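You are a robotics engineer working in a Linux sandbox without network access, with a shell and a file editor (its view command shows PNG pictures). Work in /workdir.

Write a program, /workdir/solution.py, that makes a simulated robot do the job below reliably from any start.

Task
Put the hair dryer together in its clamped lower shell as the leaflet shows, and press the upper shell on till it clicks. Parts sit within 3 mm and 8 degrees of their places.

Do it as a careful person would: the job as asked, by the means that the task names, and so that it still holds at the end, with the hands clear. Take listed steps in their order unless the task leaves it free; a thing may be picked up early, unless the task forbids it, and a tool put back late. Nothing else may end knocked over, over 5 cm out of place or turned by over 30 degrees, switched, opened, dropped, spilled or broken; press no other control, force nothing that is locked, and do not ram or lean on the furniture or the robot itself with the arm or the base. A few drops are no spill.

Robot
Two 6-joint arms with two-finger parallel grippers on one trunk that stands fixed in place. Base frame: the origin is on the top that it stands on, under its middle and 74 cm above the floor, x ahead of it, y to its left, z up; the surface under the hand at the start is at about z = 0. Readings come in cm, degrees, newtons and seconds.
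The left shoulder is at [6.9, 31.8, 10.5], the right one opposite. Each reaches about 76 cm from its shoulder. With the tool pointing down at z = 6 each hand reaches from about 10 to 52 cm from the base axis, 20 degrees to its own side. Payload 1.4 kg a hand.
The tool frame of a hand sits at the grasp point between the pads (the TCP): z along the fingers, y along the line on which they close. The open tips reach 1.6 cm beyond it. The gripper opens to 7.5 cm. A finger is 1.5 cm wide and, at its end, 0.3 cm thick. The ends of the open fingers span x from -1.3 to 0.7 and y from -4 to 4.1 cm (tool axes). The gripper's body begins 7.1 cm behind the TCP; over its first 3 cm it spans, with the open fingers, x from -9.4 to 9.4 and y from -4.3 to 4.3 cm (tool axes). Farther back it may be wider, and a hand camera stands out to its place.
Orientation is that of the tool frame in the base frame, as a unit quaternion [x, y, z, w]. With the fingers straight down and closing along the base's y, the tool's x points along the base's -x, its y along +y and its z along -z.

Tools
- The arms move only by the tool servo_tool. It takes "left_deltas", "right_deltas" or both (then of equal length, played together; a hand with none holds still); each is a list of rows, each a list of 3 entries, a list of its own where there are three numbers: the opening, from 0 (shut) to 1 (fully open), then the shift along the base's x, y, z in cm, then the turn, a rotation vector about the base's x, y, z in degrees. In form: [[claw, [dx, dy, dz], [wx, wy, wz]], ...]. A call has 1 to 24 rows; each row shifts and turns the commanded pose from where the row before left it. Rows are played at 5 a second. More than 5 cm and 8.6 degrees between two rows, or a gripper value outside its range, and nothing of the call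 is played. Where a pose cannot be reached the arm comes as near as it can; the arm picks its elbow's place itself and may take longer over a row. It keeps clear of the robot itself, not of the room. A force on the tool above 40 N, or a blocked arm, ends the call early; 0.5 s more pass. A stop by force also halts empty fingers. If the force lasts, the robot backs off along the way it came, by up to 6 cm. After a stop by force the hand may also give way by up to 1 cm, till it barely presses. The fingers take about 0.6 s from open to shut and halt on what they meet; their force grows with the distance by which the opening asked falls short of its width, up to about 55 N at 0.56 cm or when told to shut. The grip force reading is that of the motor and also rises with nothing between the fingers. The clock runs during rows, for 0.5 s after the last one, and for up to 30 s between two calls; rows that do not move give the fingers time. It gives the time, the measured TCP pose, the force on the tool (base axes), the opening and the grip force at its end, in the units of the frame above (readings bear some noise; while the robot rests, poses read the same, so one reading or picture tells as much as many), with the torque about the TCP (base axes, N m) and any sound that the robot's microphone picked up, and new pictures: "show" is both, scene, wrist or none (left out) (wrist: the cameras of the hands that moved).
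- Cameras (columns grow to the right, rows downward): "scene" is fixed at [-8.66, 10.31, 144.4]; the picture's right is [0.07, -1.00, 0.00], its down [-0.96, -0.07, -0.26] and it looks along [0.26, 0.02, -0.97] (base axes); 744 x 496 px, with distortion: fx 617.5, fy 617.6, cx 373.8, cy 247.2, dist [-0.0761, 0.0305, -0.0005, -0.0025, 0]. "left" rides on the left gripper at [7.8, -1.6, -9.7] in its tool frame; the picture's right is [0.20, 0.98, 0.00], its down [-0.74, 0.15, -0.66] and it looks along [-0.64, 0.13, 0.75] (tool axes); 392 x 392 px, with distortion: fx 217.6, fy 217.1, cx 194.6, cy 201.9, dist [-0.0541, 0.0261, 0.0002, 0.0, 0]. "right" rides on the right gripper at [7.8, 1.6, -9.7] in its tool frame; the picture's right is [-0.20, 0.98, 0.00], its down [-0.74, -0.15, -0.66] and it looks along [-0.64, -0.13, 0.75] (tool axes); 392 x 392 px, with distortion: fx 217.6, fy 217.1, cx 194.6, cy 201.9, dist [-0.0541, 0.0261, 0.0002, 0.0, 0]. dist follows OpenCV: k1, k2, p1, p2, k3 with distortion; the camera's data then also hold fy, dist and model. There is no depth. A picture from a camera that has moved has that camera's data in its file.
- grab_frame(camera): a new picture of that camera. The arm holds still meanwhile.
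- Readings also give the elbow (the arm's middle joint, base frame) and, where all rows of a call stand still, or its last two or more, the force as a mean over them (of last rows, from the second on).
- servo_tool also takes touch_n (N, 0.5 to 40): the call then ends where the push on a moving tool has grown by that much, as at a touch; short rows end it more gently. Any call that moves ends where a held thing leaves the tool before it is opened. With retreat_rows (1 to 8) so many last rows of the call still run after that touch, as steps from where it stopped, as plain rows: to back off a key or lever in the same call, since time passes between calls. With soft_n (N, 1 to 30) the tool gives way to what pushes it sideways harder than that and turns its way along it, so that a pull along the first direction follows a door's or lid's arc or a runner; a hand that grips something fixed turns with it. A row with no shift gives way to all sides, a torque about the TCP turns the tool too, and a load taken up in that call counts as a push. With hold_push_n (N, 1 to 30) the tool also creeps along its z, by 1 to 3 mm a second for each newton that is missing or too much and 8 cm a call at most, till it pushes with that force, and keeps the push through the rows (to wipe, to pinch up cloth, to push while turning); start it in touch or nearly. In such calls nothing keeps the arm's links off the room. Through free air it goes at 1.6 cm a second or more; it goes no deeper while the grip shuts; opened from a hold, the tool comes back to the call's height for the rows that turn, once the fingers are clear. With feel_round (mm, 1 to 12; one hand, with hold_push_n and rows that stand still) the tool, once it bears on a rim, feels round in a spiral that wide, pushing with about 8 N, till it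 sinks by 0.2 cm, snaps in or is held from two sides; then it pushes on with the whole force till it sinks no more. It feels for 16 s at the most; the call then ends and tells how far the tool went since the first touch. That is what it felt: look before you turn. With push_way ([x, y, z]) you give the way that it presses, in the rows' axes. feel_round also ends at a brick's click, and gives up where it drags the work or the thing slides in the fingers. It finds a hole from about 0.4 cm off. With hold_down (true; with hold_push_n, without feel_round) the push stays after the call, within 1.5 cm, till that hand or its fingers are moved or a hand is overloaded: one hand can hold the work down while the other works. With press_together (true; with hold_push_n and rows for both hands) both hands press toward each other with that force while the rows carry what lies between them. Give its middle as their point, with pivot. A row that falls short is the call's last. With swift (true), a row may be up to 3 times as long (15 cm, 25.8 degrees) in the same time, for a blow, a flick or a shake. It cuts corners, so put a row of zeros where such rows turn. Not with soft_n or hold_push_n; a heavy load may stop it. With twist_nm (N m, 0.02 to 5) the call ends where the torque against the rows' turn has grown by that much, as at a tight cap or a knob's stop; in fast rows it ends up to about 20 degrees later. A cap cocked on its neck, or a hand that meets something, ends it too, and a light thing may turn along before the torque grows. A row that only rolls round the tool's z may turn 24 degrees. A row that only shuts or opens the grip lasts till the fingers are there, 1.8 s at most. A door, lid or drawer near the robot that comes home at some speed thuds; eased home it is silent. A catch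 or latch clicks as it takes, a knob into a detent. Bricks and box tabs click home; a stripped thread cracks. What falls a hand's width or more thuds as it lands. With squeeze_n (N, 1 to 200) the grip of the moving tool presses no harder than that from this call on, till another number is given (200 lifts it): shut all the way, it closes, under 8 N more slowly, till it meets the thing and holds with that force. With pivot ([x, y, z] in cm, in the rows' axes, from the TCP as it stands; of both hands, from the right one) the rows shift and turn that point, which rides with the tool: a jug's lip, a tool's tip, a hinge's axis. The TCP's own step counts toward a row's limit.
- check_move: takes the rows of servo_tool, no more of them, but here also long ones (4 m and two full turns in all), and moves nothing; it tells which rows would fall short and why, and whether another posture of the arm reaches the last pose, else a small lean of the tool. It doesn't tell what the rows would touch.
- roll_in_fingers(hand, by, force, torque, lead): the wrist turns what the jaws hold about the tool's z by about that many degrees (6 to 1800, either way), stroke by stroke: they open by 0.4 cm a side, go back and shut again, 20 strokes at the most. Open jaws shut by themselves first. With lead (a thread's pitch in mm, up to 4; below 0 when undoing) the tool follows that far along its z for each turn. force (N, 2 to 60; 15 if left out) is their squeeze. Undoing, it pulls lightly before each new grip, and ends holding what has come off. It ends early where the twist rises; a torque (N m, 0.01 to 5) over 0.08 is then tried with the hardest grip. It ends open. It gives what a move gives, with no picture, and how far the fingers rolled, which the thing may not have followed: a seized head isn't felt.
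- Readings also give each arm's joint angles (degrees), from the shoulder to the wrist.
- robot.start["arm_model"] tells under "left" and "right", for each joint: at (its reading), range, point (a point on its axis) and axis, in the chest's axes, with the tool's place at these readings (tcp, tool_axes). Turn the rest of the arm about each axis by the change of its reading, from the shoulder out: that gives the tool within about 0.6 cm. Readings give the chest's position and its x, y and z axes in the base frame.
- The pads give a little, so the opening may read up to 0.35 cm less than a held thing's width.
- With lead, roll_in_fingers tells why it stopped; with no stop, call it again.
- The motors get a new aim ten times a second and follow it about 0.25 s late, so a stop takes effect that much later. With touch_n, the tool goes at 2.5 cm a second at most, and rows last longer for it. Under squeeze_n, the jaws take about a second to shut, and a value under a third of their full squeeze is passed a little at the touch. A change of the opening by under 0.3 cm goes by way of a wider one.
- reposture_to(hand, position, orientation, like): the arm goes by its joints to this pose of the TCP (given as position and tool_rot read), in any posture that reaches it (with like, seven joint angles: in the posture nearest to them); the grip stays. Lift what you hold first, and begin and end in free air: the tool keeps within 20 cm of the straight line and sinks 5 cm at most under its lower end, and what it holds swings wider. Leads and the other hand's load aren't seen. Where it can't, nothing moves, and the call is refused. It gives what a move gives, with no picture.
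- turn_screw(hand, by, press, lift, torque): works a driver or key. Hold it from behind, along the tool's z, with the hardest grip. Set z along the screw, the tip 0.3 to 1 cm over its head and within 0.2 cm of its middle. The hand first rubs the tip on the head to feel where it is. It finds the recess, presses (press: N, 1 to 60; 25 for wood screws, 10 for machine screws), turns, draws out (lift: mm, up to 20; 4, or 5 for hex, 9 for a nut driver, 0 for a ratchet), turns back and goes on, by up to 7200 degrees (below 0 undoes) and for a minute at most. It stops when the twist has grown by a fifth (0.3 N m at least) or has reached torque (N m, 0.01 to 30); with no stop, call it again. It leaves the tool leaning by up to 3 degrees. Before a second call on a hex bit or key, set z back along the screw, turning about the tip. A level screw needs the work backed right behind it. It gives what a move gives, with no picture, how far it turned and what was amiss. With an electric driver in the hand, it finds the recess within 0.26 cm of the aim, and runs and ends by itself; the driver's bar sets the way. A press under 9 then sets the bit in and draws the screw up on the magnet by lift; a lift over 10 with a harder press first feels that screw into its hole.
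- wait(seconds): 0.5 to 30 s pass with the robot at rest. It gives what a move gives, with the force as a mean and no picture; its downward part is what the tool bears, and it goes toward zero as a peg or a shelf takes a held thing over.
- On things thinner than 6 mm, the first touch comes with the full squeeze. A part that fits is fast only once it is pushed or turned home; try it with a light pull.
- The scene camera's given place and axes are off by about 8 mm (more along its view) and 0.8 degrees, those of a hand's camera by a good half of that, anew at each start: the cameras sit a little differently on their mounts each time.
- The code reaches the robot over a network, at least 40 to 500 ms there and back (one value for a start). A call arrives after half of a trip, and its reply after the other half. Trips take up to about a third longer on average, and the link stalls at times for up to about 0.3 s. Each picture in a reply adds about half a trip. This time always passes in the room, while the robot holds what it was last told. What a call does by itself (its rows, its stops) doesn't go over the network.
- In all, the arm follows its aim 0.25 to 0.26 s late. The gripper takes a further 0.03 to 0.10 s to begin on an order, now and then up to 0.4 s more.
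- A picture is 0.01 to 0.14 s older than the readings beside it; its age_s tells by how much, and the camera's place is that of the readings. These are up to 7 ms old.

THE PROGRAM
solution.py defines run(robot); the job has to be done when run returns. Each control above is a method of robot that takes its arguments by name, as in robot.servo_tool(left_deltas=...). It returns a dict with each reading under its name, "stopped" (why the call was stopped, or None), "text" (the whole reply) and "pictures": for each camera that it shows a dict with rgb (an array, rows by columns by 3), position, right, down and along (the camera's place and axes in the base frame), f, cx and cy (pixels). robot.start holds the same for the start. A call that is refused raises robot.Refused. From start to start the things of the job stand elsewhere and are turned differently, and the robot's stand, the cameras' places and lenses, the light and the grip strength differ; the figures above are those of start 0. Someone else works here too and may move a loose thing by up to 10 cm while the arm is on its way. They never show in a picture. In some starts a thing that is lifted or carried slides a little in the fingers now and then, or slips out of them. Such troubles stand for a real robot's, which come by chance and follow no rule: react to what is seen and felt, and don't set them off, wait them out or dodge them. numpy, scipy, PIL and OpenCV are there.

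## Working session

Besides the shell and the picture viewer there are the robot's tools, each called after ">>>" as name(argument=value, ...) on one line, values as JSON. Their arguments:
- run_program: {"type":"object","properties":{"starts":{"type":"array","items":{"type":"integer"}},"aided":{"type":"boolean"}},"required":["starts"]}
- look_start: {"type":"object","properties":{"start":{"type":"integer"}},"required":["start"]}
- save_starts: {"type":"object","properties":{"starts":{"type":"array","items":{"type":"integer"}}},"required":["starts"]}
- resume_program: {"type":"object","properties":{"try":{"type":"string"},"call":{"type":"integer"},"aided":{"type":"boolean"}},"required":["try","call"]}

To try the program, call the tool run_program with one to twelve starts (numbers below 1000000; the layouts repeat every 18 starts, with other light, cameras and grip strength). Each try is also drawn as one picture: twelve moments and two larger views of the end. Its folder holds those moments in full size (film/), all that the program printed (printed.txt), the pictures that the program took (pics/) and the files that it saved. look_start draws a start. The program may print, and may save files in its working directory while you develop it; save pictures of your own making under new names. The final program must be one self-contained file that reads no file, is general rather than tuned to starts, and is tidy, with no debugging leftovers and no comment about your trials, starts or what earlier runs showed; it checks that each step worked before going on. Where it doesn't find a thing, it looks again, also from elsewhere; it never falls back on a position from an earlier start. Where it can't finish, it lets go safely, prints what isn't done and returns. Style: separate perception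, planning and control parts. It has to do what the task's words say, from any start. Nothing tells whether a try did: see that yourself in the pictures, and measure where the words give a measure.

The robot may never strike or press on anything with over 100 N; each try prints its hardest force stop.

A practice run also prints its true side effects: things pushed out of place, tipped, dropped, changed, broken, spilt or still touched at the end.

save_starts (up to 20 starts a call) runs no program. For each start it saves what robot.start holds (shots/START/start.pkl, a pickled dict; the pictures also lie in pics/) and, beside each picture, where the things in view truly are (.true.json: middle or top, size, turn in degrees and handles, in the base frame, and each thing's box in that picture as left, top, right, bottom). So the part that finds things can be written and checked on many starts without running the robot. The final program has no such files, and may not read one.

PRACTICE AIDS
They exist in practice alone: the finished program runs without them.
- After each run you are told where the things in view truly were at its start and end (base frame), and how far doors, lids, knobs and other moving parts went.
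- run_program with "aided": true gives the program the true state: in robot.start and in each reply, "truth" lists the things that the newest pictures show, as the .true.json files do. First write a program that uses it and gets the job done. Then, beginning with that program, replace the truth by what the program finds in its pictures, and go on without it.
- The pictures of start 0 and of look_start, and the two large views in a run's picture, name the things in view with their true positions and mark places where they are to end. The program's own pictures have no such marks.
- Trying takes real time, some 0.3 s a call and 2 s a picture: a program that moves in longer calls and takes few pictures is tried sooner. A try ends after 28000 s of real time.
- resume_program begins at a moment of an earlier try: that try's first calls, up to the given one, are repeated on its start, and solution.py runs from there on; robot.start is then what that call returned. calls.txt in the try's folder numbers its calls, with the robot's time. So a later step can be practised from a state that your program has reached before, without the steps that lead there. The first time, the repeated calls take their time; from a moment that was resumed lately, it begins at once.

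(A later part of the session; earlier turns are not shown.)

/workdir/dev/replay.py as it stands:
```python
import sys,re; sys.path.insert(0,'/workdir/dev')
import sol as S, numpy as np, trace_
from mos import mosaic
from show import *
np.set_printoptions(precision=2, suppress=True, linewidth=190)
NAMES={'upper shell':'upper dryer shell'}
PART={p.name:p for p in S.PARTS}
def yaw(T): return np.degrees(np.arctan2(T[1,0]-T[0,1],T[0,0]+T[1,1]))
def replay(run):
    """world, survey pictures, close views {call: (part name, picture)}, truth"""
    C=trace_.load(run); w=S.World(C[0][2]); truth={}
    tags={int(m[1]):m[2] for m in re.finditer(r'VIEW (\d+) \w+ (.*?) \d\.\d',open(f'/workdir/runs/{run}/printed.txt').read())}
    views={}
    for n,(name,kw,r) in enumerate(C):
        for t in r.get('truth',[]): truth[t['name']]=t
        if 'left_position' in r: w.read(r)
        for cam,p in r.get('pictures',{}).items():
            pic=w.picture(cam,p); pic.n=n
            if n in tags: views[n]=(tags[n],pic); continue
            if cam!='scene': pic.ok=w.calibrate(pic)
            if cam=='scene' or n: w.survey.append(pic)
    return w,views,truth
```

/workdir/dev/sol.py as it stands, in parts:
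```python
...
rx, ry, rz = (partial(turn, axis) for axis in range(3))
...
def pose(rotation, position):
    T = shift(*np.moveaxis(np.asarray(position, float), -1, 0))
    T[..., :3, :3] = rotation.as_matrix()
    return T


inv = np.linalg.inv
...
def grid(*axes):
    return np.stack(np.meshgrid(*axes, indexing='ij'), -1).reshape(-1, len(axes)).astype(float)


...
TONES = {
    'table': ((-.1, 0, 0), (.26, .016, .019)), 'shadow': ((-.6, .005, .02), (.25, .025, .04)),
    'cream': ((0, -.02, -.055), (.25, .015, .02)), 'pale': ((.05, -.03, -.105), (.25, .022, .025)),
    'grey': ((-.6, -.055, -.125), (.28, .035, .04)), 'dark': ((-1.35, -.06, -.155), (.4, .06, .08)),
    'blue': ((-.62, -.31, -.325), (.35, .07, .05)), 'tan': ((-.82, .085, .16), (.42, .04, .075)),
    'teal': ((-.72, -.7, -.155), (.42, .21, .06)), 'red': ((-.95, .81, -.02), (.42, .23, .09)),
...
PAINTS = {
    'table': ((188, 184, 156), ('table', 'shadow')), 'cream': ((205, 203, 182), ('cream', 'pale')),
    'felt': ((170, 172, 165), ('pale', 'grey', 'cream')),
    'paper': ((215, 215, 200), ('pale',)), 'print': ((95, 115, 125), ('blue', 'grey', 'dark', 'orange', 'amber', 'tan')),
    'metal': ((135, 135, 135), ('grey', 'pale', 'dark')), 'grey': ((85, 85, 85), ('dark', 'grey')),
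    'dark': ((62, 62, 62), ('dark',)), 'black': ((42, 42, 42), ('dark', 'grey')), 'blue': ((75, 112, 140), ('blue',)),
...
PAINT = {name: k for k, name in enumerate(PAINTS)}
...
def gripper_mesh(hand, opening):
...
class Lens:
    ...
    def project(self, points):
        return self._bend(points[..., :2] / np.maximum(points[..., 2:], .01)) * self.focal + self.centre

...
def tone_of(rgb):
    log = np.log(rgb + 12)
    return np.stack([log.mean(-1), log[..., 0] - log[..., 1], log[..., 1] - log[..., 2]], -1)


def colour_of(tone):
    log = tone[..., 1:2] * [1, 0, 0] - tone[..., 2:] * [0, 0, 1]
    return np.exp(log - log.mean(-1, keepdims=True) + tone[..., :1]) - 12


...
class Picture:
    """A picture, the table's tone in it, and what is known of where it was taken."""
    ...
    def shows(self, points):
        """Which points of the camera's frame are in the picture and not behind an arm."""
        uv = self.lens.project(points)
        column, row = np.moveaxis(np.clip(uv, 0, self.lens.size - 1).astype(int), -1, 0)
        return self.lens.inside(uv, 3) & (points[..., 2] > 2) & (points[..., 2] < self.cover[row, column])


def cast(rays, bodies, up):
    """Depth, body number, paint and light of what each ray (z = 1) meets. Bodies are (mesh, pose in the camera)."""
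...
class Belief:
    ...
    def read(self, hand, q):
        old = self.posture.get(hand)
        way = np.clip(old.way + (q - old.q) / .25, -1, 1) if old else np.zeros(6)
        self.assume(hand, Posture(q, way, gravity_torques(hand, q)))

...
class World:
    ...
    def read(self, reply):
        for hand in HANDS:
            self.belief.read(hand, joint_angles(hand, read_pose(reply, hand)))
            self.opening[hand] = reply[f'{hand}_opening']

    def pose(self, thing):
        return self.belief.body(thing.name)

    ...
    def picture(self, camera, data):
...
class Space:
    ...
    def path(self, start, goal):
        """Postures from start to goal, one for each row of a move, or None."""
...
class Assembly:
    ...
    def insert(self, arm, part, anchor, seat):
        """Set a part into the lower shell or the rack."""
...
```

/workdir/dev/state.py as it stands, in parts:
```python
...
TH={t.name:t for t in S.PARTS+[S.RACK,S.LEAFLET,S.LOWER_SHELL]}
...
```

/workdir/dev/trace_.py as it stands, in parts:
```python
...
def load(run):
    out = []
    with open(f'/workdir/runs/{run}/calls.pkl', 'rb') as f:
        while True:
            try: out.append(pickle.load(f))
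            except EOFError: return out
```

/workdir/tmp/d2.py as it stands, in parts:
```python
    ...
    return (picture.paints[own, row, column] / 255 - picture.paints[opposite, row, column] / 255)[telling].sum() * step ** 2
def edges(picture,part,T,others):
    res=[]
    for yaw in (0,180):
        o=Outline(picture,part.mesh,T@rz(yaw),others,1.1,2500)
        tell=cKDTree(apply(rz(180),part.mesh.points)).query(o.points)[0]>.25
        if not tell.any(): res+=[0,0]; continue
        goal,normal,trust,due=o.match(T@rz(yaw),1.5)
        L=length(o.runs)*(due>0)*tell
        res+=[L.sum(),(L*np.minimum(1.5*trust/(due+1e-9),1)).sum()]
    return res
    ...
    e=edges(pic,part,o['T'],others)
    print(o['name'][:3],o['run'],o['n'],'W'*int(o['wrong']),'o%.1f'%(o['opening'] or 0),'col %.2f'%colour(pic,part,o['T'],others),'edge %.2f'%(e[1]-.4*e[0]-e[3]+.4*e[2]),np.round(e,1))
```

```bash
cd /workdir; grep ^cor tmp/d2.txt; cat > tmp/d3.py <<'EOF'
import sys,pickle; sys.path.insert(0,'/workdir/dev')
from state import *
from sol import *
D=pickle.load(open('tmp/dir.pkl','rb'))
T_=list(TONES)
def tonep(picture):
    tones, odds = tone_of(cv2.GaussianBlur(picture.raw.astype(np.float32), (0, 0), .6)), []
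    for mean, spread in np.array(list(TONES.values())):
        lit = mean + picture.table + np.outer([-.8, 0, .8], [spread[0], 0, 0])
        spread = (spread * [.75, 1, 1]).astype(np.float32)
        odds.append(sum((1 + np.square((tones - tone) / spread).sum(-1) / 8) ** -5.5 / (3 * spread.prod())
                        for tone in tone_of(np.minimum(colour_of(lit), 255)).astype(np.float32)))
    return odds / (np.sum(odds, 0) + .5)
for o in D:
    if o['name'][0]!='f': continue
    pic=Picture(o['cam'],o['data'],o['table']); pic.pose=o['pose']; part=TH[o['name']]; T=o['T']
    others=[(TH[k].mesh,T) for k,T in o['others']]+([(gripper_mesh(o['cam'],o['opening']),inv(o['mount']))] if o['cam']!='scene' else [])
    step = part.mesh.radius / 25
    points = T[:3, 3] + np.insert(grid(*[np.arange(-32, 33) * step] * 2), 2, 0, 1)
    points = points[pic.shows(points)]
    column, row = (pic.lens.project(points) + .5).astype(int).T
    own, opp = (cast(points / points[:, 2:], [(part.mesh, T @ rz(yaw)), *others], pic.pose[2, :3])[2] for yaw in (0, 180))
    tp=tonep(pic)[:,row,column].T; names=list(PAINTS); s=''
    if o['opening'] and o['opening']<7: continue
    for a,b in sorted(set(zip(own,opp))):
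        m=(own==a)&(opp==b)
        if a!=b and m.sum()*step**2>.7:
            t=tp[m].mean(0); s+='\n      %s/%s %.1f: '%(names[a],names[b],m.sum()*step**2)+' '.join('%s%.2f'%(T_[k],t[k]) for k in np.argsort(-t)[:4] if t[k]>.05)
    if o['n'] in (138,140,65,67,104,75,128): print(o['run'],o['n'],s)
EOF
python tmp/d3.py
```

```text
cor 013_start14 15  o2.6 col 0.79 edge 1.39 [1.7 1.7 2.5 0.6]
cor 014_start26 3  o0.0 col 0.23 edge 0.30 [0.8 0.8 0.8 0.5]
cor 014_start30 3  o0.0 col 0.41 edge 0.30 [0.8 0.8 0.8 0.5]
cor 014_start32 18  o5.0 col 0.43 edge 1.37 [1.7 1.7 2.3 0.5]
cor 014_start33 8  o2.6 col 0.60 edge 0.77 [1.3 1.3 1.3 0.6]
cor 014_start35 6  o5.0 col 0.09 edge 1.15 [2.3 2.3 1.5 0.8]
cor 016_start26 3  o0.0 col 0.23 edge 0.26 [0.8 0.8 0.8 0.6]
cor 016_start27 3  o0.0 col 0.19 edge 0.10 [0.8 0.8 0.8 0.7]
cor 017_start32 13  o5.0 col 0.70 edge 1.59 [1.5 1.5 2.1 0.2]
cor 021_start46 3  o0.0 col 0.07 edge -0.00 [0.8 0.8 0.8 0.8]
cor 021_start47 7  o2.6 col 0.13 edge 0.97 [1.8 1.8 1.3 0.6]
014_start32 75 
      table/metal 1.6: table0.91
      metal/table 3.3: pale0.31 cream0.21 shadow0.19 table0.17
014_start35 128 
      metal/blue 2.9: pale0.45 grey0.38 cream0.10
      orange/metal 1.4: red0.43 orange0.43
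016_start27 65 
      metal/table 2.1: table0.55 shadow0.23 cream0.18
      metal/hollow 2.0: pale0.49 cream0.23 grey0.13 shadow0.10
      metal/orange 2.2: pale0.28 grey0.14 shadow0.13 tan0.10
      hollow/orange 2.7: shadow0.54 table0.12 cream0.11 grey0.07
016_start27 67 
      table/metal 0.8: shadow0.84 table0.14
      hollow/metal 2.0: shadow0.50 dark0.20 tan0.17
      orange/metal 3.5: orange0.64 red0.10 tan0.10 amber0.10
      orange/hollow 6.2: orange0.60 red0.14 tan0.11 amber0.06
021_start44 138 
      metal/table 2.5: table0.53 shadow0.25 cream0.16
      metal/hollow 2.3: pale0.43 cream0.30 table0.10 grey0.09
      metal/orange 2.3: pale0.24 cream0.14 shadow0.12 tan0.11
      hollow/orange 2.8: shadow0.62 table0.12 cream0.08 tan0.06
021_start44 140 
      metal/table 2.4: table0.73 shadow0.19 cream0.08
      metal/hollow 2.6: pale0.46 cream0.27 table0.12 shadow0.10
      metal/orange 2.7: pale0.29 shadow0.16 cream0.14 tan0.11
      hollow/orange 3.7: shadow0.63 tan0.15 dark0.07
021_start46 104 
      metal/table 3.0: pale0.36 cream0.25 table0.19 shadow0.13
      metal/hollow 0.8: shadow0.35 pale0.28 grey0.13 cream0.13
      blue/metal 1.4: blue0.82 grey0.11
021_start49 65 
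      table/metal 0.9: shadow0.90 table0.07
      hollow/metal 2.5: shadow0.69 dark0.10 tan0.08 grey0.06
      orange/metal 4.2: orange0.59 red0.14 amber0.11 tan0.07
      orange/hollow 7.6: orange0.66 red0.12 tan0.07 amber0.07
021_start49 67 
      metal/table 2.6: pale0.32 table0.27 cream0.23 shadow0.14
      metal/hollow 1.0: pale0.29 cream0.22 shadow0.22 grey0.12
      metal/orange 1.0: tan0.27 shadow0.22 pale0.19 grey0.07
```

```bash
cd /workdir; python - <<'EOF'
import re
s=open('tmp/d2.py').read()
s=s.replace("def edges(","""def colour2(picture,part,T,others):
    step = part.mesh.radius / 25
    points = T[:3, 3] + np.insert(grid(*[np.arange(-32, 33) * step] * 2), 2, 0, 1)
    points = points[picture.shows(points)]
    column, row = (picture.lens.project(points) + .5).astype(int).T
    paints = np.array([cast(points / points[:, 2:], [(part.mesh, T @ rz(yaw)), *others], picture.pose[2, :3])[2] for yaw in (0, 180)])
    agree = (picture.paints[paints, row, column] / 255 - .6) * ~np.isin(paints, [PAINT['metal'], PAINT['hollow']])
    return (agree[0]-agree[1]).sum() * step ** 2
def edges(""")
s=s.replace("'edge %.2f'%(e[1]-.4*e[0]-e[3]+.4*e[2]),np.round(e,1))","'new %.2f'%colour2(pic,part,o['T'],others),'edge %.2f'%(e[1]-.4*e[0]-e[3]+.4*e[2]))")
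open('tmp/d2.py','w').write(s)
EOF
python tmp/d2.py | sort -s -k1,1 > tmp/d2.txt; awk '{printf "%s%s", $0, (NR%2?" | ":"\n")}' tmp/d2.txt | sed 's/_start/:/g; s/  */ /g'
```

```text
cor 013:14 15 o2.6 col 0.79 new 0.79 edge 1.39 | cor 014:26 3 o0.0 col 0.23 new 0.23 edge 0.30
cor 014:30 3 o0.0 col 0.41 new 0.41 edge 0.30 | cor 014:32 18 o5.0 col 0.43 new 0.43 edge 1.37
cor 014:33 8 o2.6 col 0.60 new 0.60 edge 0.77 | cor 014:35 6 o5.0 col 0.09 new 0.09 edge 1.15
cor 016:26 3 o0.0 col 0.23 new 0.23 edge 0.26 | cor 016:27 3 o0.0 col 0.19 new 0.19 edge 0.10
cor 017:32 13 o5.0 col 0.70 new 0.70 edge 1.59 | cor 021:46 3 o0.0 col 0.07 new 0.07 edge -0.00
cor 021:47 7 o2.6 col 0.13 new 0.13 edge 0.97 | fan 013:14 3 o0.0 col 2.84 new 0.55 edge -0.91
fan 014:30 21 o7.5 col 2.00 new -0.13 edge 1.53 | fan 014:30 66 o7.5 col 4.16 new 1.94 edge 3.43
fan 014:30 68 o7.5 col 4.39 new 2.60 edge 4.64 | fan 014:30 75 o6.2 col 3.74 new 2.01 edge 2.93
fan 014:30 79 o6.2 col 3.29 new 1.72 edge 4.70 | fan 014:30 86 o4.0 col 2.57 new 1.17 edge 3.96
fan 014:30 88 o4.0 col 0.44 new 0.84 edge 1.17 | fan 014:30 94 o4.0 col 0.00 new 0.84 edge 0.63
fan 014:30 119 o4.5 col 0.00 new 0.98 edge 2.95 | fan 014:32 73 o7.5 col 4.32 new -0.38 edge 3.39
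fan 014:32 75 o7.5 col 1.86 new 1.61 edge 5.99 | fan 014:32 78 o6.2 col 3.96 new 1.86 edge 5.03
fan 014:32 91 o4.0 col 0.25 new 0.90 edge 3.97 | fan 014:32 97 o4.0 col 0.20 new 0.79 edge 3.30
fan 014:32 125 o4.5 col 0.00 new 0.71 edge 2.42 | fan 014:35 128 o7.5 col 3.50 new 1.69 edge 6.62
fan 014:35 130 o7.5 col 3.13 new 0.53 edge 0.41 | fan 014:35 133 o6.2 col 2.65 new 1.13 edge 4.53
fan 014:35 137 o6.2 col 2.16 new 0.79 edge 4.37 | fan 014:35 141 o4.0 col 1.82 new 0.54 edge 3.19
fan 014:35 143 o4.0 col 0.45 new 0.97 edge 1.01 | fan 014:35 149 o4.0 col 0.15 new 1.08 edge 3.62
fan 014:35 165 o4.5 col 0.00 new 1.20 edge 1.45 | fan 016:26 96 o7.5 col 3.49 new 2.10 edge 2.91
fan 016:26 100 o7.5 col 2.66 new 0.71 edge 3.82 | fan 016:26 105 o6.2 col 4.13 new 2.02 edge 3.14
fan 016:26 109 o6.2 col 3.98 new 1.93 edge 4.17 | fan 016:26 114 o3.9 col 3.51 new 1.62 edge 2.97
fan 016:26 116 o3.9 col 0.37 new 0.95 edge 2.27 | fan 016:26 121 o3.9 col 0.03 new 0.92 edge 1.37
fan 016:26 168 o4.5 col 0.00 new 1.23 edge 3.40 | fan 016:27 17 o5.0 col 3.43 new 1.23 edge 2.04
fan 016:27 65 W o7.5 col -0.83 new 2.22 edge -0.09 | fan 016:27 67 o7.5 col 3.28 new 0.79 edge 0.66
fan 016:27 73 o6.2 col 3.84 new 2.07 edge 3.18 | fan 016:27 77 o6.2 col 3.88 new 2.07 edge 2.98
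fan 016:27 85 o4.0 col 3.45 new 1.65 edge 4.52 | fan 016:27 89 o4.0 col 0.00 new 0.86 edge 2.10
fan 016:27 99 o4.0 col 0.00 new 0.88 edge 1.96 | fan 016:27 127 o4.5 col 0.00 new 0.92 edge 0.73
fan 017:14 3 o0.0 col 2.82 new 0.61 edge -1.00 | fan 017:14 62 o7.5 col 4.35 new 2.09 edge -0.42
fan 017:14 64 o7.5 col 3.78 new 0.26 edge -2.02 | fan 017:14 72 o6.2 col 3.89 new 1.96 edge 4.70
fan 017:14 75 o6.2 col 3.48 new 1.75 edge 5.04 | fan 017:14 86 o4.0 col 0.23 new 0.87 edge 2.20
fan 017:14 92 o4.0 col 0.04 new 0.84 edge 0.93 | fan 017:14 107 o4.5 col 0.00 new 1.06 edge 2.46
fan 017:32 69 o7.5 col 3.46 new 0.22 edge -0.07 | fan 017:32 71 o7.5 col 4.47 new 2.50 edge 4.69
fan 017:32 77 o6.2 col 3.85 new 1.83 edge 5.00 | fan 017:32 90 o4.0 col 0.39 new 0.73 edge 1.17
fan 017:32 96 o4.0 col 0.11 new 0.54 edge 0.58 | fan 017:32 121 o4.5 col 0.00 new 0.70 edge 1.87
fan 017:33 105 o7.5 col 5.14 new 2.53 edge 5.23 | fan 017:33 107 o7.5 col 4.12 new 0.08 edge 1.61
fan 017:33 111 o6.2 col 3.85 new 1.95 edge 4.04 | fan 017:33 114 o6.2 col 3.70 new 1.84 edge 3.73
fan 017:33 119 o4.0 col 3.36 new 1.57 edge 3.63 | fan 017:33 122 o4.0 col 0.70 new 1.16 edge 2.97
fan 017:33 127 o4.0 col 0.00 new 0.85 edge -0.26 | fan 017:33 168 o4.5 col 0.00 new 1.29 edge 1.86
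fan 021:44 138 W o7.5 col -1.46 new 2.21 edge -1.72 | fan 021:44 140 o7.5 col -1.28 new 2.90 edge 2.39
fan 021:44 143 W o6.3 col 2.46 new 1.90 edge 1.74 | fan 021:44 148 W o6.3 col 2.18 new 1.80 edge 2.72
fan 021:44 153 W o4.0 col 1.66 new 1.33 edge 3.35 | fan 021:44 156 W o4.0 col 0.31 new 0.66 edge 3.65
fan 021:44 162 W o4.0 col -0.03 new 0.30 edge 3.55 | fan 021:44 183 W o4.5 col 0.00 new 0.72 edge 5.27
fan 021:46 102 o7.5 col 4.54 new 1.65 edge 0.48 | fan 021:46 104 o7.5 col 1.42 new 1.52 edge 3.14
fan 021:46 109 o6.2 col 3.32 new 1.74 edge 4.88 | fan 021:46 113 o6.2 col 3.14 new 1.54 edge 4.51
fan 021:46 120 o4.0 col 2.59 new 1.21 edge 4.01 | fan 021:46 123 o4.0 col 0.41 new 1.01 edge 1.13
fan 021:46 128 o4.0 col 0.08 new 1.13 edge 1.66 | fan 021:46 145 o4.5 col 0.00 new 1.41 edge 1.55
fan 021:47 3 o0.0 col 2.68 new 0.30 edge -1.54 | fan 021:47 22 o7.5 col 3.26 new -0.16 edge -0.25
fan 021:47 61 o7.5 col 4.13 new 1.24 edge 1.04 | fan 021:47 63 o7.5 col 2.34 new 1.56 edge 4.90
fan 021:47 67 o6.2 col 3.76 new 1.89 edge 5.23 | fan 021:47 69 o6.2 col 3.48 new 1.70 edge 4.77
fan 021:47 75 o4.0 col 3.12 new 1.42 edge 4.01 | fan 021:47 78 o4.0 col 0.55 new 0.92 edge 3.39
fan 021:47 83 o4.0 col 0.15 new 0.78 edge 0.15 | fan 021:47 122 o4.5 col 0.00 new 1.01 edge 2.56
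fan 021:49 65 o7.5 col 3.63 new 1.31 edge 0.42 | fan 021:49 67 o7.5 col 0.59 new 1.18 edge 2.39
fan 021:49 70 o6.2 col 3.41 new 1.65 edge 4.16 | fan 021:49 73 o6.2 col 3.39 new 1.59 edge 4.32
fan 021:49 78 o4.0 col 2.61 new 1.16 edge 4.19 | fan 021:49 81 o4.0 col 0.33 new 0.90 edge 0.24
fan 021:49 87 o4.0 col 0.05 new 0.88 edge 2.84 | fan 021:49 103 o4.5 col 0.00 new 1.03 edge 1.21
```

```bash
cd /workdir; cat > tmp/d4.py <<'EOF'
import sys,pickle; sys.path.insert(0,'/workdir/dev')
from state import *
from sol import *
D=pickle.load(open('tmp/dir.pkl','rb')); rows=[]
for o in D:
    if o['name'][0]!='f': continue
    pic=Picture(o['cam'],o['data'],o['table']); pic.pose=o['pose']; part=TH[o['name']]; T=o['T']
    others=[(TH[k].mesh,T) for k,T in o['others']]+([(gripper_mesh(o['cam'],o['opening']),inv(o['mount']))] if o['cam']!='scene' else [])
    step = part.mesh.radius / 25
    points = T[:3, 3] + np.insert(grid(*[np.arange(-32, 33) * step] * 2), 2, 0, 1)
    points = points[pic.shows(points)]
    column, row = (pic.lens.project(points) + .5).astype(int).T
    P=np.array([cast(points / points[:, 2:], [(part.mesh, T @ rz(yaw)), *others], pic.pose[2, :3])[2] for yaw in (0, 180)])
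    m=P[0]!=P[1]; rows.append((o,P[:,m],(pic.paints[P,row,column]/255)[:,m],step))
for me,ho,orr in [(.6,.6,.6),(.2,.8,.4),(.2,.8,.6),(.1,.8,.5),(.3,.9,.5),(.2,.6,.6),(0,.6,.6),(.2,.9,.6)]:
    th=np.full(len(PAINTS),.6); th[PAINT['metal']]=me; th[PAINT['hollow']]=ho; th[PAINT['orange']]=orr
    e=np.array([((sh-th[P])*[[1],[-1]]).sum()*step**2 for o,P,sh,step in rows]); op=np.array([(o['opening'] or 8)>5.5 for o,*_ in rows])
    print(me,ho,orr,'open',np.sort(e[op])[:6],np.median(e[op]).round(2),'held',np.sort(e[~op])[:4])
EOF
python tmp/d4.py
```

```text
0.6 0.6 0.6 open [0.62 1.31 1.33 1.37 1.7  1.76] 3.65 held [0.2  0.25 0.29 0.3 ]
0.2 0.8 0.4 open [1.34 1.64 1.86 2.09 2.23 2.29] 3.22 held [-0.22 -0.19 -0.18 -0.17]
0.2 0.8 0.6 open [0.78 1.18 1.28 1.56 1.6  1.81] 2.82 held [-0.22 -0.19 -0.18 -0.17]
0.1 0.8 0.5 open [1.09 1.1  1.25 1.63 2.   2.2 ] 2.81 held [-0.33 -0.32 -0.31 -0.29]
0.3 0.9 0.5 open [1.53 1.89 2.05 2.07 2.14 2.46] 3.3 held [-0.1  -0.08 -0.07 -0.05]
0.2 0.6 0.6 open [-1.04 -0.3   0.04  0.16  0.18  0.23] 2.67 held [-0.22 -0.19 -0.18 -0.17]
0 0.6 0.6 open [-2.79 -2.27 -1.62 -1.58 -1.52 -1.32] 2.31 held [-0.45 -0.44 -0.44 -0.41]
0.2 0.9 0.6 open [1.15 1.28 1.49 1.81 2.23 2.29] 2.94 held [-0.22 -0.19 -0.18 -0.17]
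```

```bash
cd /workdir; for r in 44 46; do echo == $r; awk '/LET GO/{p=1} p' runs/021_start$r/log.txt | grep -v "lower shell q\|rack q\|settle\|line_up\|  lower \[\|wriggle\|RECOVER" | cut -c1-190 | head -64; done
```

```text
== 44
[195] LET GO nozzle grille at [39.73 33.5  13.11]
[196] SETBACK let go
[198] FIND nozzle grille t 477.4
[200] recognise nozzle grille [200] q1.13 at [37.98 41.64  0.5 ] y-63 err [ 0.68  0.34 -0.  ] y-26 (t90) 0s
[202]   track 200 nozzle grille q1.14 c0.98 e0.89 n73 d[-0.01 -0.1  -0.04  0.1  -0.12 -0.09] at [37.95 41.67  0.47] y-123 err [ 0.65  0.37 -0.03] y-86 (t90)
[202] recognise nozzle grille [200, 202] q1.09 at [37.95 41.67  0.47] y-123 err [ 0.65  0.37 -0.03] y-86 (t90) 1s
[202] ROUTE nozzle grille left lean44 w5.1 to [32. 39.] > left lean30 w0.4 to [41. 32.] 28.3 (1s)
[202] PICK left nozzle grille   t None
[206]   track 206 nozzle grille q1.08 c0.95 e0.84 n79 d[-0.03 -0.01 -0.01  0.75 -0.01  0.67] at [37.91 41.66  0.46] y-123 err [ 0.61  0.36 -0.04] y-86 (t90)
[209]   track 209 nozzle grille q1.06 c0.96 e0.79 n63 d[-0.    0.01 -0.01  0.08 -0.03  0.29] at [37.92 41.68  0.45] y-123 err [ 0.62  0.38 -0.05] y-86 (t90)
[230] opening left 0.00 -> 0.0 grip 43.5
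[232] opening left 5.62 -> 4.51 grip 0.1
[233] opening left 4.46 -> 4.37 grip 0.1
[234] SETBACK the fingers did not close on the nozzle grille
[236] FIND nozzle grille t 526.3
[238] recognise nozzle grille [238] q1.08 at [38.07 41.67  0.49] y155 err [ 0.67  0.37 -0.01] y-57 (t90) 0s
[240]   track 240 nozzle grille q1.18 c0.98 e0.95 n83 d[-0.05 -0.13 -0.04 -0.11  0.09 -3.33] at [38.01 41.74  0.48] y3 err [ 0.61  0.44 -0.02] y-29 (t90)
[240] recognise nozzle grille [238, 240] q1.13 at [38.01 41.74  0.48] y3 err [ 0.61  0.44 -0.02] y-29 (t90) 1s
[240] ROUTE nozzle grille left lean44 w5.1 to [32. 39.] > left lean30 w0.4 to [41. 32.] 26.5 (1s)
[240] PICK left nozzle grille   t None
[244]   track 244 nozzle grille q0.98 c0.95 e0.68 n89 d[ 0.05 -0.05  0.08 -0.1  -0.45 -0.9 ] at [38.04 41.69  0.55] y2 err [0.64 0.39 0.05] y-30 (t90)
[247]   track 247 nozzle grille q1.03 c0.97 e0.73 n73 d[ 0.01 -0.   -0.05 -0.12 -0.12  0.54] at [38.06 41.69  0.51] y3 err [0.66 0.39 0.01] y-29 (t90)
[255] opening left 0.00 -> 0.0 grip 18.8
[257] opening left 7.32 -> 7.33 grip 0.1
[258] SETBACK the fingers did not close on the nozzle grille
[260] FIND nozzle grille t 564.8
[262] recognise nozzle grille [262] q1.07 at [38.07 41.68  0.49] y176 err [ 0.67  0.38 -0.01] y-36 (t90) 0s
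[264]   track 264 nozzle grille q1.13 c0.98 e0.88 n84 d[ 0.06  0.1  -0.02 -0.04 -0.27 -3.24] at [38.05 41.68  0.48] y145 err [ 0.65  0.38 -0.02] y-67 (t90)
[264] recognise nozzle grille [262, 264] q1.12 at [38.05 41.68  0.48] y145 err [ 0.65  0.38 -0.02] y-67 (t90) 1s
[264] ROUTE nozzle grille left lean44 w5.1 to [32. 39.] > left lean30 w0.4 to [41. 32.] 30.0 (1s)
[264] PICK left nozzle grille   t None
[268]   track 268 nozzle grille q1.10 c0.94 e0.86 n73 d[-0.03 -0.03 -0.03  0.73  0.06  0.  ] at [38.02 41.66  0.45] y145 err [ 0.62  0.36 -0.05] y-67 (t90)
[271]   track 271 nozzle grille q1.02 c0.95 e0.74 n68 d[ 0.    0.03 -0.03  0.14 -0.11  0.57] at [38.02 41.69  0.43] y146 err [ 0.62  0.39 -0.07] y-66 (t90)
[292] opening left 0.00 -> 5.01 grip 33.5
[294]   track 294 nozzle grille q0.92 c0.90 e0.63 n91 d[ 0.02  0.05  0.1  -0.42  0.42 -0.02] at [37.85 41.09  2.04] y144 err [0.65 0.29 0.04] y-21 (t88) loc [-0.23 -0.   -0.2  -0.13  0.32  0
[294] ROUTE nozzle grille left lean44 w5.1 to [32. 39.] > left lean30 w0.4 to [41. 32.] 9.5 (3s)
[294] INSERT left nozzle grille rack  t None
[297]   track 297 nozzle grille q0.65 c0.82 e0.35 n91 d[ 0.    0.   -0.01  0.03 -0.    0.14] at [31.7  39.54  6.47] y65 err [0.7  0.24 0.27] y65 (t29) loc [-0.24  0.   -0.19 -0.05  0.38  0.0
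[304]   track 304 nozzle grille q0.70 c0.84 e0.39 n89 d[ 0.01  0.01 -0.01  0.1  -0.01  0.07] at [32.34 39.4   5.61] y-75 err [0.74 0.3  0.21] y-75 (t29) loc [-0.25  0.01 -0.18 -0.03  0.48  0
[368]   track 368 nozzle grille q0.77 c0.84 e0.48 n90 d[-0.    0.05 -0.    1.78  0.05  0.21] at [32.3  39.3   5.67] y-8 err [0.7  0.3  0.27] y-8 (t29) loc [-0.27  0.01 -0.11 -0.09  2.28  0.1
[393] opening left 5.62 -> 5.55 grip 0.0
[395]   track 395 nozzle grille q0.90 c0.84 e0.65 n54 d[-0.02 -0.03 -0.05  0.1   0.03 -0.48] at [32.18 39.35  3.19] y51 err [0.68 0.35 0.19] y52 (t29)
[395] ROUTE nozzle grille left lean10 w0.4 to [41. 32.] 5.0 (2s)
[395] PICK left nozzle grille   t None
[399]   track 399 nozzle grille q0.99 c0.86 e0.77 n53 d[ 0.01  0.02  0.   -0.14 -0.   -0.08] at [32.19 39.37  3.19] y56 err [0.69 0.37 0.19] y57 (t29)
[401]   track 401 nozzle grille q0.95 c0.84 e0.73 n59 d[ 0.    0.01 -0.01  0.01 -0.01  0.06] at [32.19 39.37  3.18] y55 err [0.69 0.37 0.18] y56 (t29)
[405] opening left 0.00 -> 0.29 grip 35.3
[407]   track 407 nozzle grille q0.99 c0.81 e0.81 n56 d[-0.04 -0.01 -0.03 -0.05  0.34 -0.12] at [31.96 39.3   5.92] y153 err [0.66 0.3  0.12] y-26 (t30) loc [ 0.   -0.01 -0.08  0.04  0.18  0
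[407] ROUTE nozzle grille left lean10 w0.4 to [41. 32.] 4.8 (1s)
[407] INSERT left nozzle grille lower shell  t None
[409]   track 409 nozzle grille q0.77 c0.84 e0.47 n52 d[ 0.01  0.01  0.01  0.01 -0.11 -0.  ] at [41.38 32.25  8.63] y-174 err [0.78 0.45 0.13] y6 (t19) loc [-0.   -0.   -0.09  0.04  0.08  0.
[415]   track 415 nozzle grille q0.70 c0.93 e0.36 n53 d[-0.01  0.    0.01 -0.06  0.03  0.03] at [41.31 31.68  7.2 ] y179 err [0.81 0.38 0.1 ] y-1 (t19) loc [-0.    0.   -0.1   0.09  0.11  0.
[427] opening left 0.90 -> 0.82 grip 0.0
[429]   track 429 nozzle grille q0.85 c0.87 e0.55 n62 d[-0.03  0.11 -0.03 -1.38 -0.03 -0.65] at [41.29 31.75  5.23] y164 err [0.79 0.45 0.13] y-16 (t19)
[429] IN PLACE? nozzle grille True [-0.07  0.1   0.14] [0.16 1.41] truth {'name': 'nozzle grille', 'centre': [40.5, 31.3, 5.1], 'size': [0.4, 5.2, 5.2], 'yaw': 90.0, 'tilt': 19, 'foot_top_z'
[429] ROUTE lint filter left lean10 w0.4 to [42. 17.] 0.3 (0s)
[429] PICK left lint filter   t None
[432]   track 432 lint filter q1.19 c0.98 e0.96 n78 d[ 0.01  0.16 -0.   -3.72 -0.03 -1.08] at [33.17 44.5   4.11] y-0 err [0.67 0.3  0.01] y1 (t12)
[435]   track 435 lint filter q1.14 c0.97 e0.90 n81 d[-0.01 -0.01 -0.   -0.1   0.    0.08] at [33.16 44.5   4.1 ] y-0 err [0.66 0.3  0.  ] y1 (t12)
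[443] opening left 0.00 -> 0.31 grip 34.7
[445]   track 445 lint filter q1.17 c0.98 e0.94 n81 d[-0.02  0.01  0.02 -0.06  0.15 -0.25] at [32.81 44.34  6.98] y-0 err [ 0.71  0.34 -0.02] y1 (t13) loc [-0.09  0.02 -0.18  0.09 -0.16  0.2
[445] ROUTE lint filter left lean10 w0.4 to [42. 17.] 0.1 (0s)
[445] INSERT left lint filter lower shell  t None
[446] LET GO lint filter at [32.67 44.29  9.53]
== 46
[157] LET GO nozzle grille at [35.34 36.31 12.17]
[158] SETBACK let go
[160] FIND nozzle grille t 355.1
[162] recognise nozzle grille [162] q0.90 at [37.13 36.8   3.34] y-10 err [ 1.83  0.9  -2.36] y0 (t1) 3s
[164]   track 162 nozzle grille q0.66 c0.77 e0.38 n28 d[-0.1   0.07  0.09  0.36  0.96 -0.6 ] at [37.07 35.54  2.79] y147 err [ 1.77 -0.36 -2.91] y-23 (t1)
[164] recognise nozzle grille [162, 164] q0.90 at [37.07 35.54  2.79] y147 err [ 1.77 -0.36 -2.91] y-23 (t1) 3s
[164] IN PLACE? nozzle grille False [ 1.36 -0.62 -2.3 ] [ 2.28 50.48] truth {'name': 'nozzle grille', 'centre': [35.3, 35.9, 5.7], 'size': [0.4, 5.2, 5.2], 'yaw': -100.0, 'tilt': 1, 'foot_to
[164] ROUTE nozzle grille left lean20 w5.1 to [36. 36.] 12.9 (4s)
[164] PICK left nozzle grille   t None
[168]   track 168 nozzle grille FAIL at [37.07 35.52  2.78] y147 err [ 1.77 -0.38 -2.92] y-23 (t1)
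[168] SETBACK the nozzle grille is not where it was
[170] FIND nozzle grille t 379.5
[172] recognise nozzle grille [172] q0.87 at [35.72 36.48  3.28] y1 err [ 0.42  0.58 -2.42] y11 (t1) 14s
[174]   track 174 nozzle grille q0.67 c0.97 e0.31 n39 d[-0.13 -0.16  0.89 -1.06 -1.06 -0.34] at [35.4  36.01  4.12] y-12 err [ 0.1   0.11 -1.58] y-2 (t1)
[174] recognise nozzle grille [172, 174] q0.83 at [35.4  36.01  4.12] y-12 err [ 0.1   0.11 -1.58] y-2 (t1) 23s
[174] IN PLACE? nozzle grille False [-0.3  -0.14 -0.96] [ 0.79 15.18] truth {'name': 'nozzle grille', 'centre': [35.3, 35.9, 5.7], 'size': [0.4, 5.2, 5.2], 'yaw': -100.0, 'tilt': 1, 'foot_to
[174] ROUTE nozzle grille left lean30 w0.4 to [36. 36.] 5.6 (2s)
[174] PICK left nozzle grille   t None
[178]   track 178 nozzle grille q0.72 c0.66 e0.53 n34 d[ 1.21  0.69 -0.05 -0.8  -1.97 10.82] at [36.6  36.7   4.07] y-1 err [ 1.3   0.8  -1.63] y9 (t1)
[183]   track 183 nozzle grille FAIL at [36.61 36.7   4.07] y-1 err [ 1.31  0.8  -1.63] y9 (t4)
[191] opening left 0.00 -> 0.32 grip 31.1
[193]   track 193 nozzle grille FAIL at [35.86 36.17  5.65] y-1 err [ 1.16  0.17 -1.35] y0 (t9) loc [ 0.75  0.    0.62 -0.    0.73  0.  ]
[193] ROUTE nozzle grille left lean31 w0.4 to [36. 36.] 1.0 (0s)
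[193] INSERT left nozzle grille lower shell  t None
[195]   track 195 nozzle grille FAIL at [35.16 36.51  7.84] y1 err [ 1.06  0.01 -1.36] y-0 (t8) loc [ 0.75  0.    0.62 -0.    0.73  0.  ]
[205]   track 205 nozzle grille q0.67 c0.75 e0.40 n56 d[ 0.03  0.09  0.01  1.01 -0.29  0.53] at [35.85 36.27  7.52] y1 err [ 1.15  0.07 -1.28] y1 (t5) loc [ 0.73  0.03  0.63 -1.13  0.44  0.0
[247]   track 247 nozzle grille q0.67 c0.78 e0.39 n54 d[ 0.1  -0.   -0.06  0.15 -0.82  0.32] at [35.72 36.08  7.4 ] y0 err [ 1.22 -0.02 -1.4 ] y1 (t6) loc [ 0.72  0.01  0.74 -1.42 -0.39 -0.1
[289]   track 289 nozzle grille q0.72 c0.78 e0.44 n53 d[ 0.09 -0.   -0.07  0.11 -0.72  0.22] at [35.71 36.1   7.29] y0 err [ 1.31  0.   -1.41] y1 (t7) loc [ 0.72  0.    0.84 -1.63 -1.12 -0.2
[307] SETBACK the nozzle grille did not go in
[309] ROUTE nozzle grille left lean2 w0.4 to [36. 36.] 1.9 (0s)
[309] INSERT left nozzle grille lower shell  t 557.7
[311]   track 311 nozzle grille FAIL at [35.43 36.38  8.86] y0 err [ 0.43 -0.02 -1.84] y0 (t38) loc [ 0.72  0.    0.84 -1.63 -1.13 -0.25]
[318]   track 318 nozzle grille q0.84 c0.73 e0.65 n66 d[-0.47  0.09  1.5  -0.03  7.52 -0.28] at [35.28 36.2   8.92] y-0 err [-0.02  0.   -0.28] y1 (t38) loc [ 0.81  0.05 -0.64 -1.56  6.4  -0
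[335] opening left 0.90 -> 0.87 grip 0.0
[337]   track 337 nozzle grille q0.87 c0.75 e0.68 n51 d[ 0.2   0.08  0.14 -1.1  -1.19  0.84] at [35.77 36.3   4.86] y1 err [ 0.27  0.   -0.24] y1 (t31)
[337] IN PLACE? nozzle grille True [ 0.08  0.15 -0.22] [0.24 1.5 ] truth {'name': 'nozzle grille', 'centre': [35.5, 36.3, 5.1], 'size': [0.4, 5.2, 5.2], 'yaw': -90.0, 'tilt': 31, 'foot_top_z
[337] ROUTE lint filter left lean10 w0.4 to [36. 21.] 0.3 (0s)
[337] PICK left lint filter   t None
[341]   track 341 lint filter q1.18 c0.97 e0.98 n69 d[ 0.01  0.02  0.    0.07 -0.   -0.04] at [27.69 48.98  4.07] y-0 err [ 0.19 -0.02 -0.03] y-0 (t0)
[344]   track 344 lint filter q1.13 c0.97 e0.89 n74 d[-0.01 -0.   -0.01 -0.02 -0.   -0.  ] at [27.69 48.97  4.06] y-0 err [ 0.19 -0.03 -0.04] y-0 (t0)
[351] opening left 0.00 -> 0.32 grip 31.1
[353]   track 353 lint filter q1.20 c0.97 e0.99 n71 d[ 0.02  0.03  0.01  0.23 -0.24 -0.16] at [27.73 48.93  7.01] y-1 err [ 0.23 -0.07 -0.09] y-1 (t1) loc [-0.01  0.01 -0.12 -0.2  -0.05  0.1
[353] ROUTE lint filter left lean10 w0.4 to [36. 21.] 0.1 (0s)
[353] INSERT left lint filter lower shell  t None
[354] LET GO lint filter at [35.49 34.24 14.26]
[355] SETBACK let go
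[357] FIND lint filter t 611.1
[359] recognise lint filter [359] q1.13 at [27.44 39.23  0.2 ] y-125 err [ 0.14  0.03 -0.5 ] y55 (t86) 1s
[361] recognise lint filter [359, 361] q1.09 at [27.5  39.05  0.54] y-35 err [ 0.2  -0.15 -0.16] y-35 (t86) 0s
[361] ROUTE lint filter left lean48 w7.2 to [28. 49.] > left lean0 w0.4 to [36. 21.] 23.5 (1s)
[361] PICK left lint filter   t None
[365]   track 365 lint filter q0.94 c0.87 e0.67 n133 d[-0.07  0.1   0.07  0.47  0.11  0.73] at [27.43 39.16  0.6 ] y-35 err [ 0.13 -0.04 -0.1 ] y-35 (t86)
[367]   track 367 lint filter q0.92 c0.85 e0.67 n122 d[-0.01  0.01  0.    0.11 -0.01  0.24] at [27.41 39.17  0.61] y-35 err [ 0.11 -0.03 -0.09] y-35 (t86)
[376] opening left 0.00 -> 0.0 grip 39.3
[378] opening left 7.50 -> 7.5 grip 0.1
[379] SETBACK the fingers did not close on the lint filter
[381] FIND lint filter t 644.9
[383] recognise lint filter [383] q1.10 at [27.15 39.85  0.46] y105 err [ 0.15  0.05 -0.24] y-75 (t87) 0s
[385]   track 385 lint filter q1.01 c0.94 e0.73 n98 d[-0.05  0.05  0.09  0.    0.29 -0.33] at [27.1  39.92  0.55] y167 err [ 0.1   0.12 -0.15] y-13 (t87)
[385] recognise lint filter [383, 385] q1.05 at [27.1  39.92  0.55] y167 err [ 0.1   0.12 -0.15] y-13 (t87) 1s
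[385] ROUTE lint filter left lean56 w7.2 to [28. 49.] > left lean0 w0.4 to [36. 21.] 29.2 (1s)
[385] PICK left lint filter   t None
[390]   track 390 lint filter q1.21 c0.98 e1.00 n82 d[ 0.03 -0.06 -0.01 -0.24 -0.02 -0.13] at [27.11 39.87  0.54] y166 err [ 0.11  0.07 -0.16] y-14 (t87)
[393]   track 393 lint filter q1.21 c0.99 e1.00 n91 d[ 0.   -0.01 -0.   -0.09  0.   -0.18] at [27.11 39.86  0.54] y166 err [ 0.11  0.06 -0.16] y-14 (t87)
```

```bash
cd /workdir; sed -n '/^\[202\] PICK/,/^\[258\]/p' runs/021_start44/log.txt | grep -v "lower shell q\|rack q" | cut -c1-130 | awk 'NR<60' ; rm -f tmp/a.png; python tmp/v3.py 021_start44:206,209,244,247 021_start46:162,164,365,367 2>&1 | tail -3; cat tmp/v3.py
```

```text
[202] PICK left nozzle grille   t None
[204]       settle [ 0.23  0.13  0.38 -0.46 -0.26 -0.15] F [0.7 1.6 0.4] o 5.59
[205]       settle [ 0.04  0.06  0.11  0.19 -0.07 -0.18] F [-0.5 -0.3  1.1] o 5.59
[206]   track 206 nozzle grille q1.08 c0.95 e0.84 n79 d[-0.03 -0.01 -0.01  0.75 -0.01  0.67] at [37.91 41.66  0.46] y-123 err [ 0.
[207]       settle [ 0.04  0.12  0.18  0.08 -0.23 -0.1 ] F [-0.4  1.   1.7] o 5.59
[208]       settle [ 0.06 -0.03  0.15  0.06 -0.42 -0.11] F [0.6 0.4 1.5] o 5.59
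[209]   track 209 nozzle grille q1.06 c0.96 e0.79 n63 d[-0.    0.01 -0.01  0.08 -0.03  0.29] at [37.92 41.68  0.45] y-123 err [ 0.
[210]       line_up [ 0.05 -0.02  1.74  0.04 -0.3  -0.3 ] F [-1.8 -0.1  0.6] o 5.59
[211]       line_up [-0.01 -0.01  1.44 -0.01 -0.09  0.24] F [-1.9  1.5  0.2] o 5.59
[212]       line_up [-0.01 -0.01  1.28 -0.01 -0.1   0.23] F [-0.1  0.7  1.3] o 5.59
[213]       line_up [ 0.05 -0.    1.07 -0.01 -0.11  0.24] F [0.6 0.  1.8] o 5.59
[214]       line_up [ 0.03  0.04  0.96  0.13 -0.16  0.23] F [ 0.  -2.4  5.9] o 5.59
[215]       line_up [ 0.01  0.1   0.94  0.41 -0.14  0.2 ] F [-3.3 -2.6  5.2] o 5.59
[216]       line_up [ 0.04  0.03  0.91  0.7  -0.13  0.27] F [-2.7 -1.7  6.6] o 5.61
[217]       line_up [ 0.    0.1   0.89  1.02 -0.09  0.13] F [-1.  -2.7  7.2] o 5.61
[218]       line_up [ 0.    0.07  0.86  0.93  0.06 -0.08] F [-5.8 -4.1  7.3] o 5.6
[219]       line_up [ 0.01  0.08  0.86  0.93  0.06 -0.07] F [-3.2 -5.   9. ] o 5.61
[220]       line_up [ 0.01  0.06  0.85  0.87  0.   -0.12] F [-4.6 -5.   8.8] o 5.61
[221]       line_up [ 0.01  0.05  0.86  0.81 -0.06 -0.18] F [-5.1 -6.1  9.3] o 5.61
[222]       line_up [ 0.01  0.05  0.86  0.81 -0.06 -0.18] F [-6.  -6.1 10.5] o 5.61
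[223]       settle [ 0.02  0.05  0.84  0.81 -0.05 -0.18] F [-7.6 -8.5 16.5] o 5.62
[224]       settle [ 0.02  0.04  0.83  0.74  0.08 -0.23] F [-6.8 -8.8 14.8] o 5.62
[225]       settle [ 0.02  0.04  0.83  0.74  0.08 -0.23] F [ -6.6 -10.1  14.3] o 5.61
[226]       settle [ 0.02  0.04  0.83  0.74  0.08 -0.23] F [ -6.6 -10.5  15.1] o 5.61
[227]       settle [ 0.02  0.04  0.83  0.74  0.08 -0.23] F [-6.6 -8.9 15.6] o 5.61
[228]       settle [ 0.03  0.05  0.83  0.69 -0.18  0.15] F [-10.2  -8.9  14.1] o 5.62
[229]       settle [ 0.03  0.05  0.83  0.69 -0.18  0.16] F [-7.4 -7.5 14.5] o 5.62
[230] opening left 0.00 -> 0.0 grip 43.5
[232] opening left 5.62 -> 4.51 grip 0.1
[233] opening left 4.46 -> 4.37 grip 0.1
[234] SETBACK the fingers did not close on the nozzle grille
[234] RECOVER t 523.4
[236] FIND nozzle grille t 526.3
[238] recognise nozzle grille [238] q1.08 at [38.07 41.67  0.49] y155 err [ 0.67  0.37 -0.01] y-57 (t90) 0s
[240]   track 240 nozzle grille q1.18 c0.98 e0.95 n83 d[-0.05 -0.13 -0.04 -0.11  0.09 -3.33] at [38.01 41.74  0.48] y3 err [ 0.61 
[240] recognise nozzle grille [238, 240] q1.13 at [38.01 41.74  0.48] y3 err [ 0.61  0.44 -0.02] y-29 (t90) 1s
[240] ROUTE nozzle grille left lean44 w5.1 to [32. 39.] > left lean30 w0.4 to [41. 32.] 26.5 (1s)
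[240] PICK left nozzle grille   t None
[242]       settle [ 0.14  0.37  0.33  0.48 -0.17  0.43] F [-0.5 -2.   0.6] o 7.48
[243]       settle [ 0.08  0.04  0.11  0.38 -0.03  0.11] F [0.4 1.  1.1] o 7.48
[244]   track 244 nozzle grille q0.98 c0.95 e0.68 n89 d[ 0.05 -0.05  0.08 -0.1  -0.45 -0.9 ] at [38.04 41.69  0.55] y2 err [0.64 0
[245]       settle [ 0.06 -0.19  0.08  0.04  0.06 -0.1 ] F [0.1 0.5 0.7] o 7.48
[246]       settle [ 0.   -0.09  0.02  0.16  0.2  -0.11] F [-1.  -0.8 -0.4] o 7.48
[247]   track 247 nozzle grille q1.03 c0.97 e0.73 n73 d[ 0.01 -0.   -0.05 -0.12 -0.12  0.54] at [38.06 41.69  0.51] y3 err [0.66 0
[248]       settle [ 1.4   0.76  1.77  2.38 -3.9  -0.68] F [ 0.2 -0.4  6.5] o 7.48
[249]       settle [ 1.59  0.79  1.81  2.45 -4.67 -0.5 ] F [0.7 0.  8. ] o 7.47
[250]       settle [ 1.72  0.65  1.84  1.91 -4.99 -0.7 ] F [-1.  -0.2  8.1] o 7.48
[251]       settle [ 1.74  0.65  1.84  1.7  -5.   -0.1 ] F [0.6 0.9 7.5] o 7.48
[252]       settle [ 1.78  0.58  1.79  1.59 -4.98 -0.35] F [ 0.8 -1.3  8.1] o 7.48
[253]       settle [ 1.8   0.55  1.76  1.59 -4.98 -0.36] F [1.3 1.4 8.1] o 7.48
[254]       settle [ 1.82  0.49  1.78  1.59 -4.99 -0.37] F [0.4 1.1 7.1] o 7.48
[255] opening left 0.00 -> 0.0 grip 18.8
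[257] opening left 7.32 -> 7.33 grip 0.1
[258] SETBACK the fingers did not close on the nozzle grille
# v3.py RUN:n ... : pictures of several runs
import sys; sys.path.insert(0,'dev')
from replay import *
ims=[]
for a in sys.argv[1:]:
    run,ns=a.split(':'); C=trace_.load(run)
    for n in map(int,ns.split(',')):
        for cam,d in C[n][2].get('pictures',{}).items(): ims.append(label(cv2.resize(d['rgb'],(400,400)),f'{run[4:]} {n}'))
mosaic(ims,'/workdir/tmp/a.png',cols=min(4,len(ims)))
```

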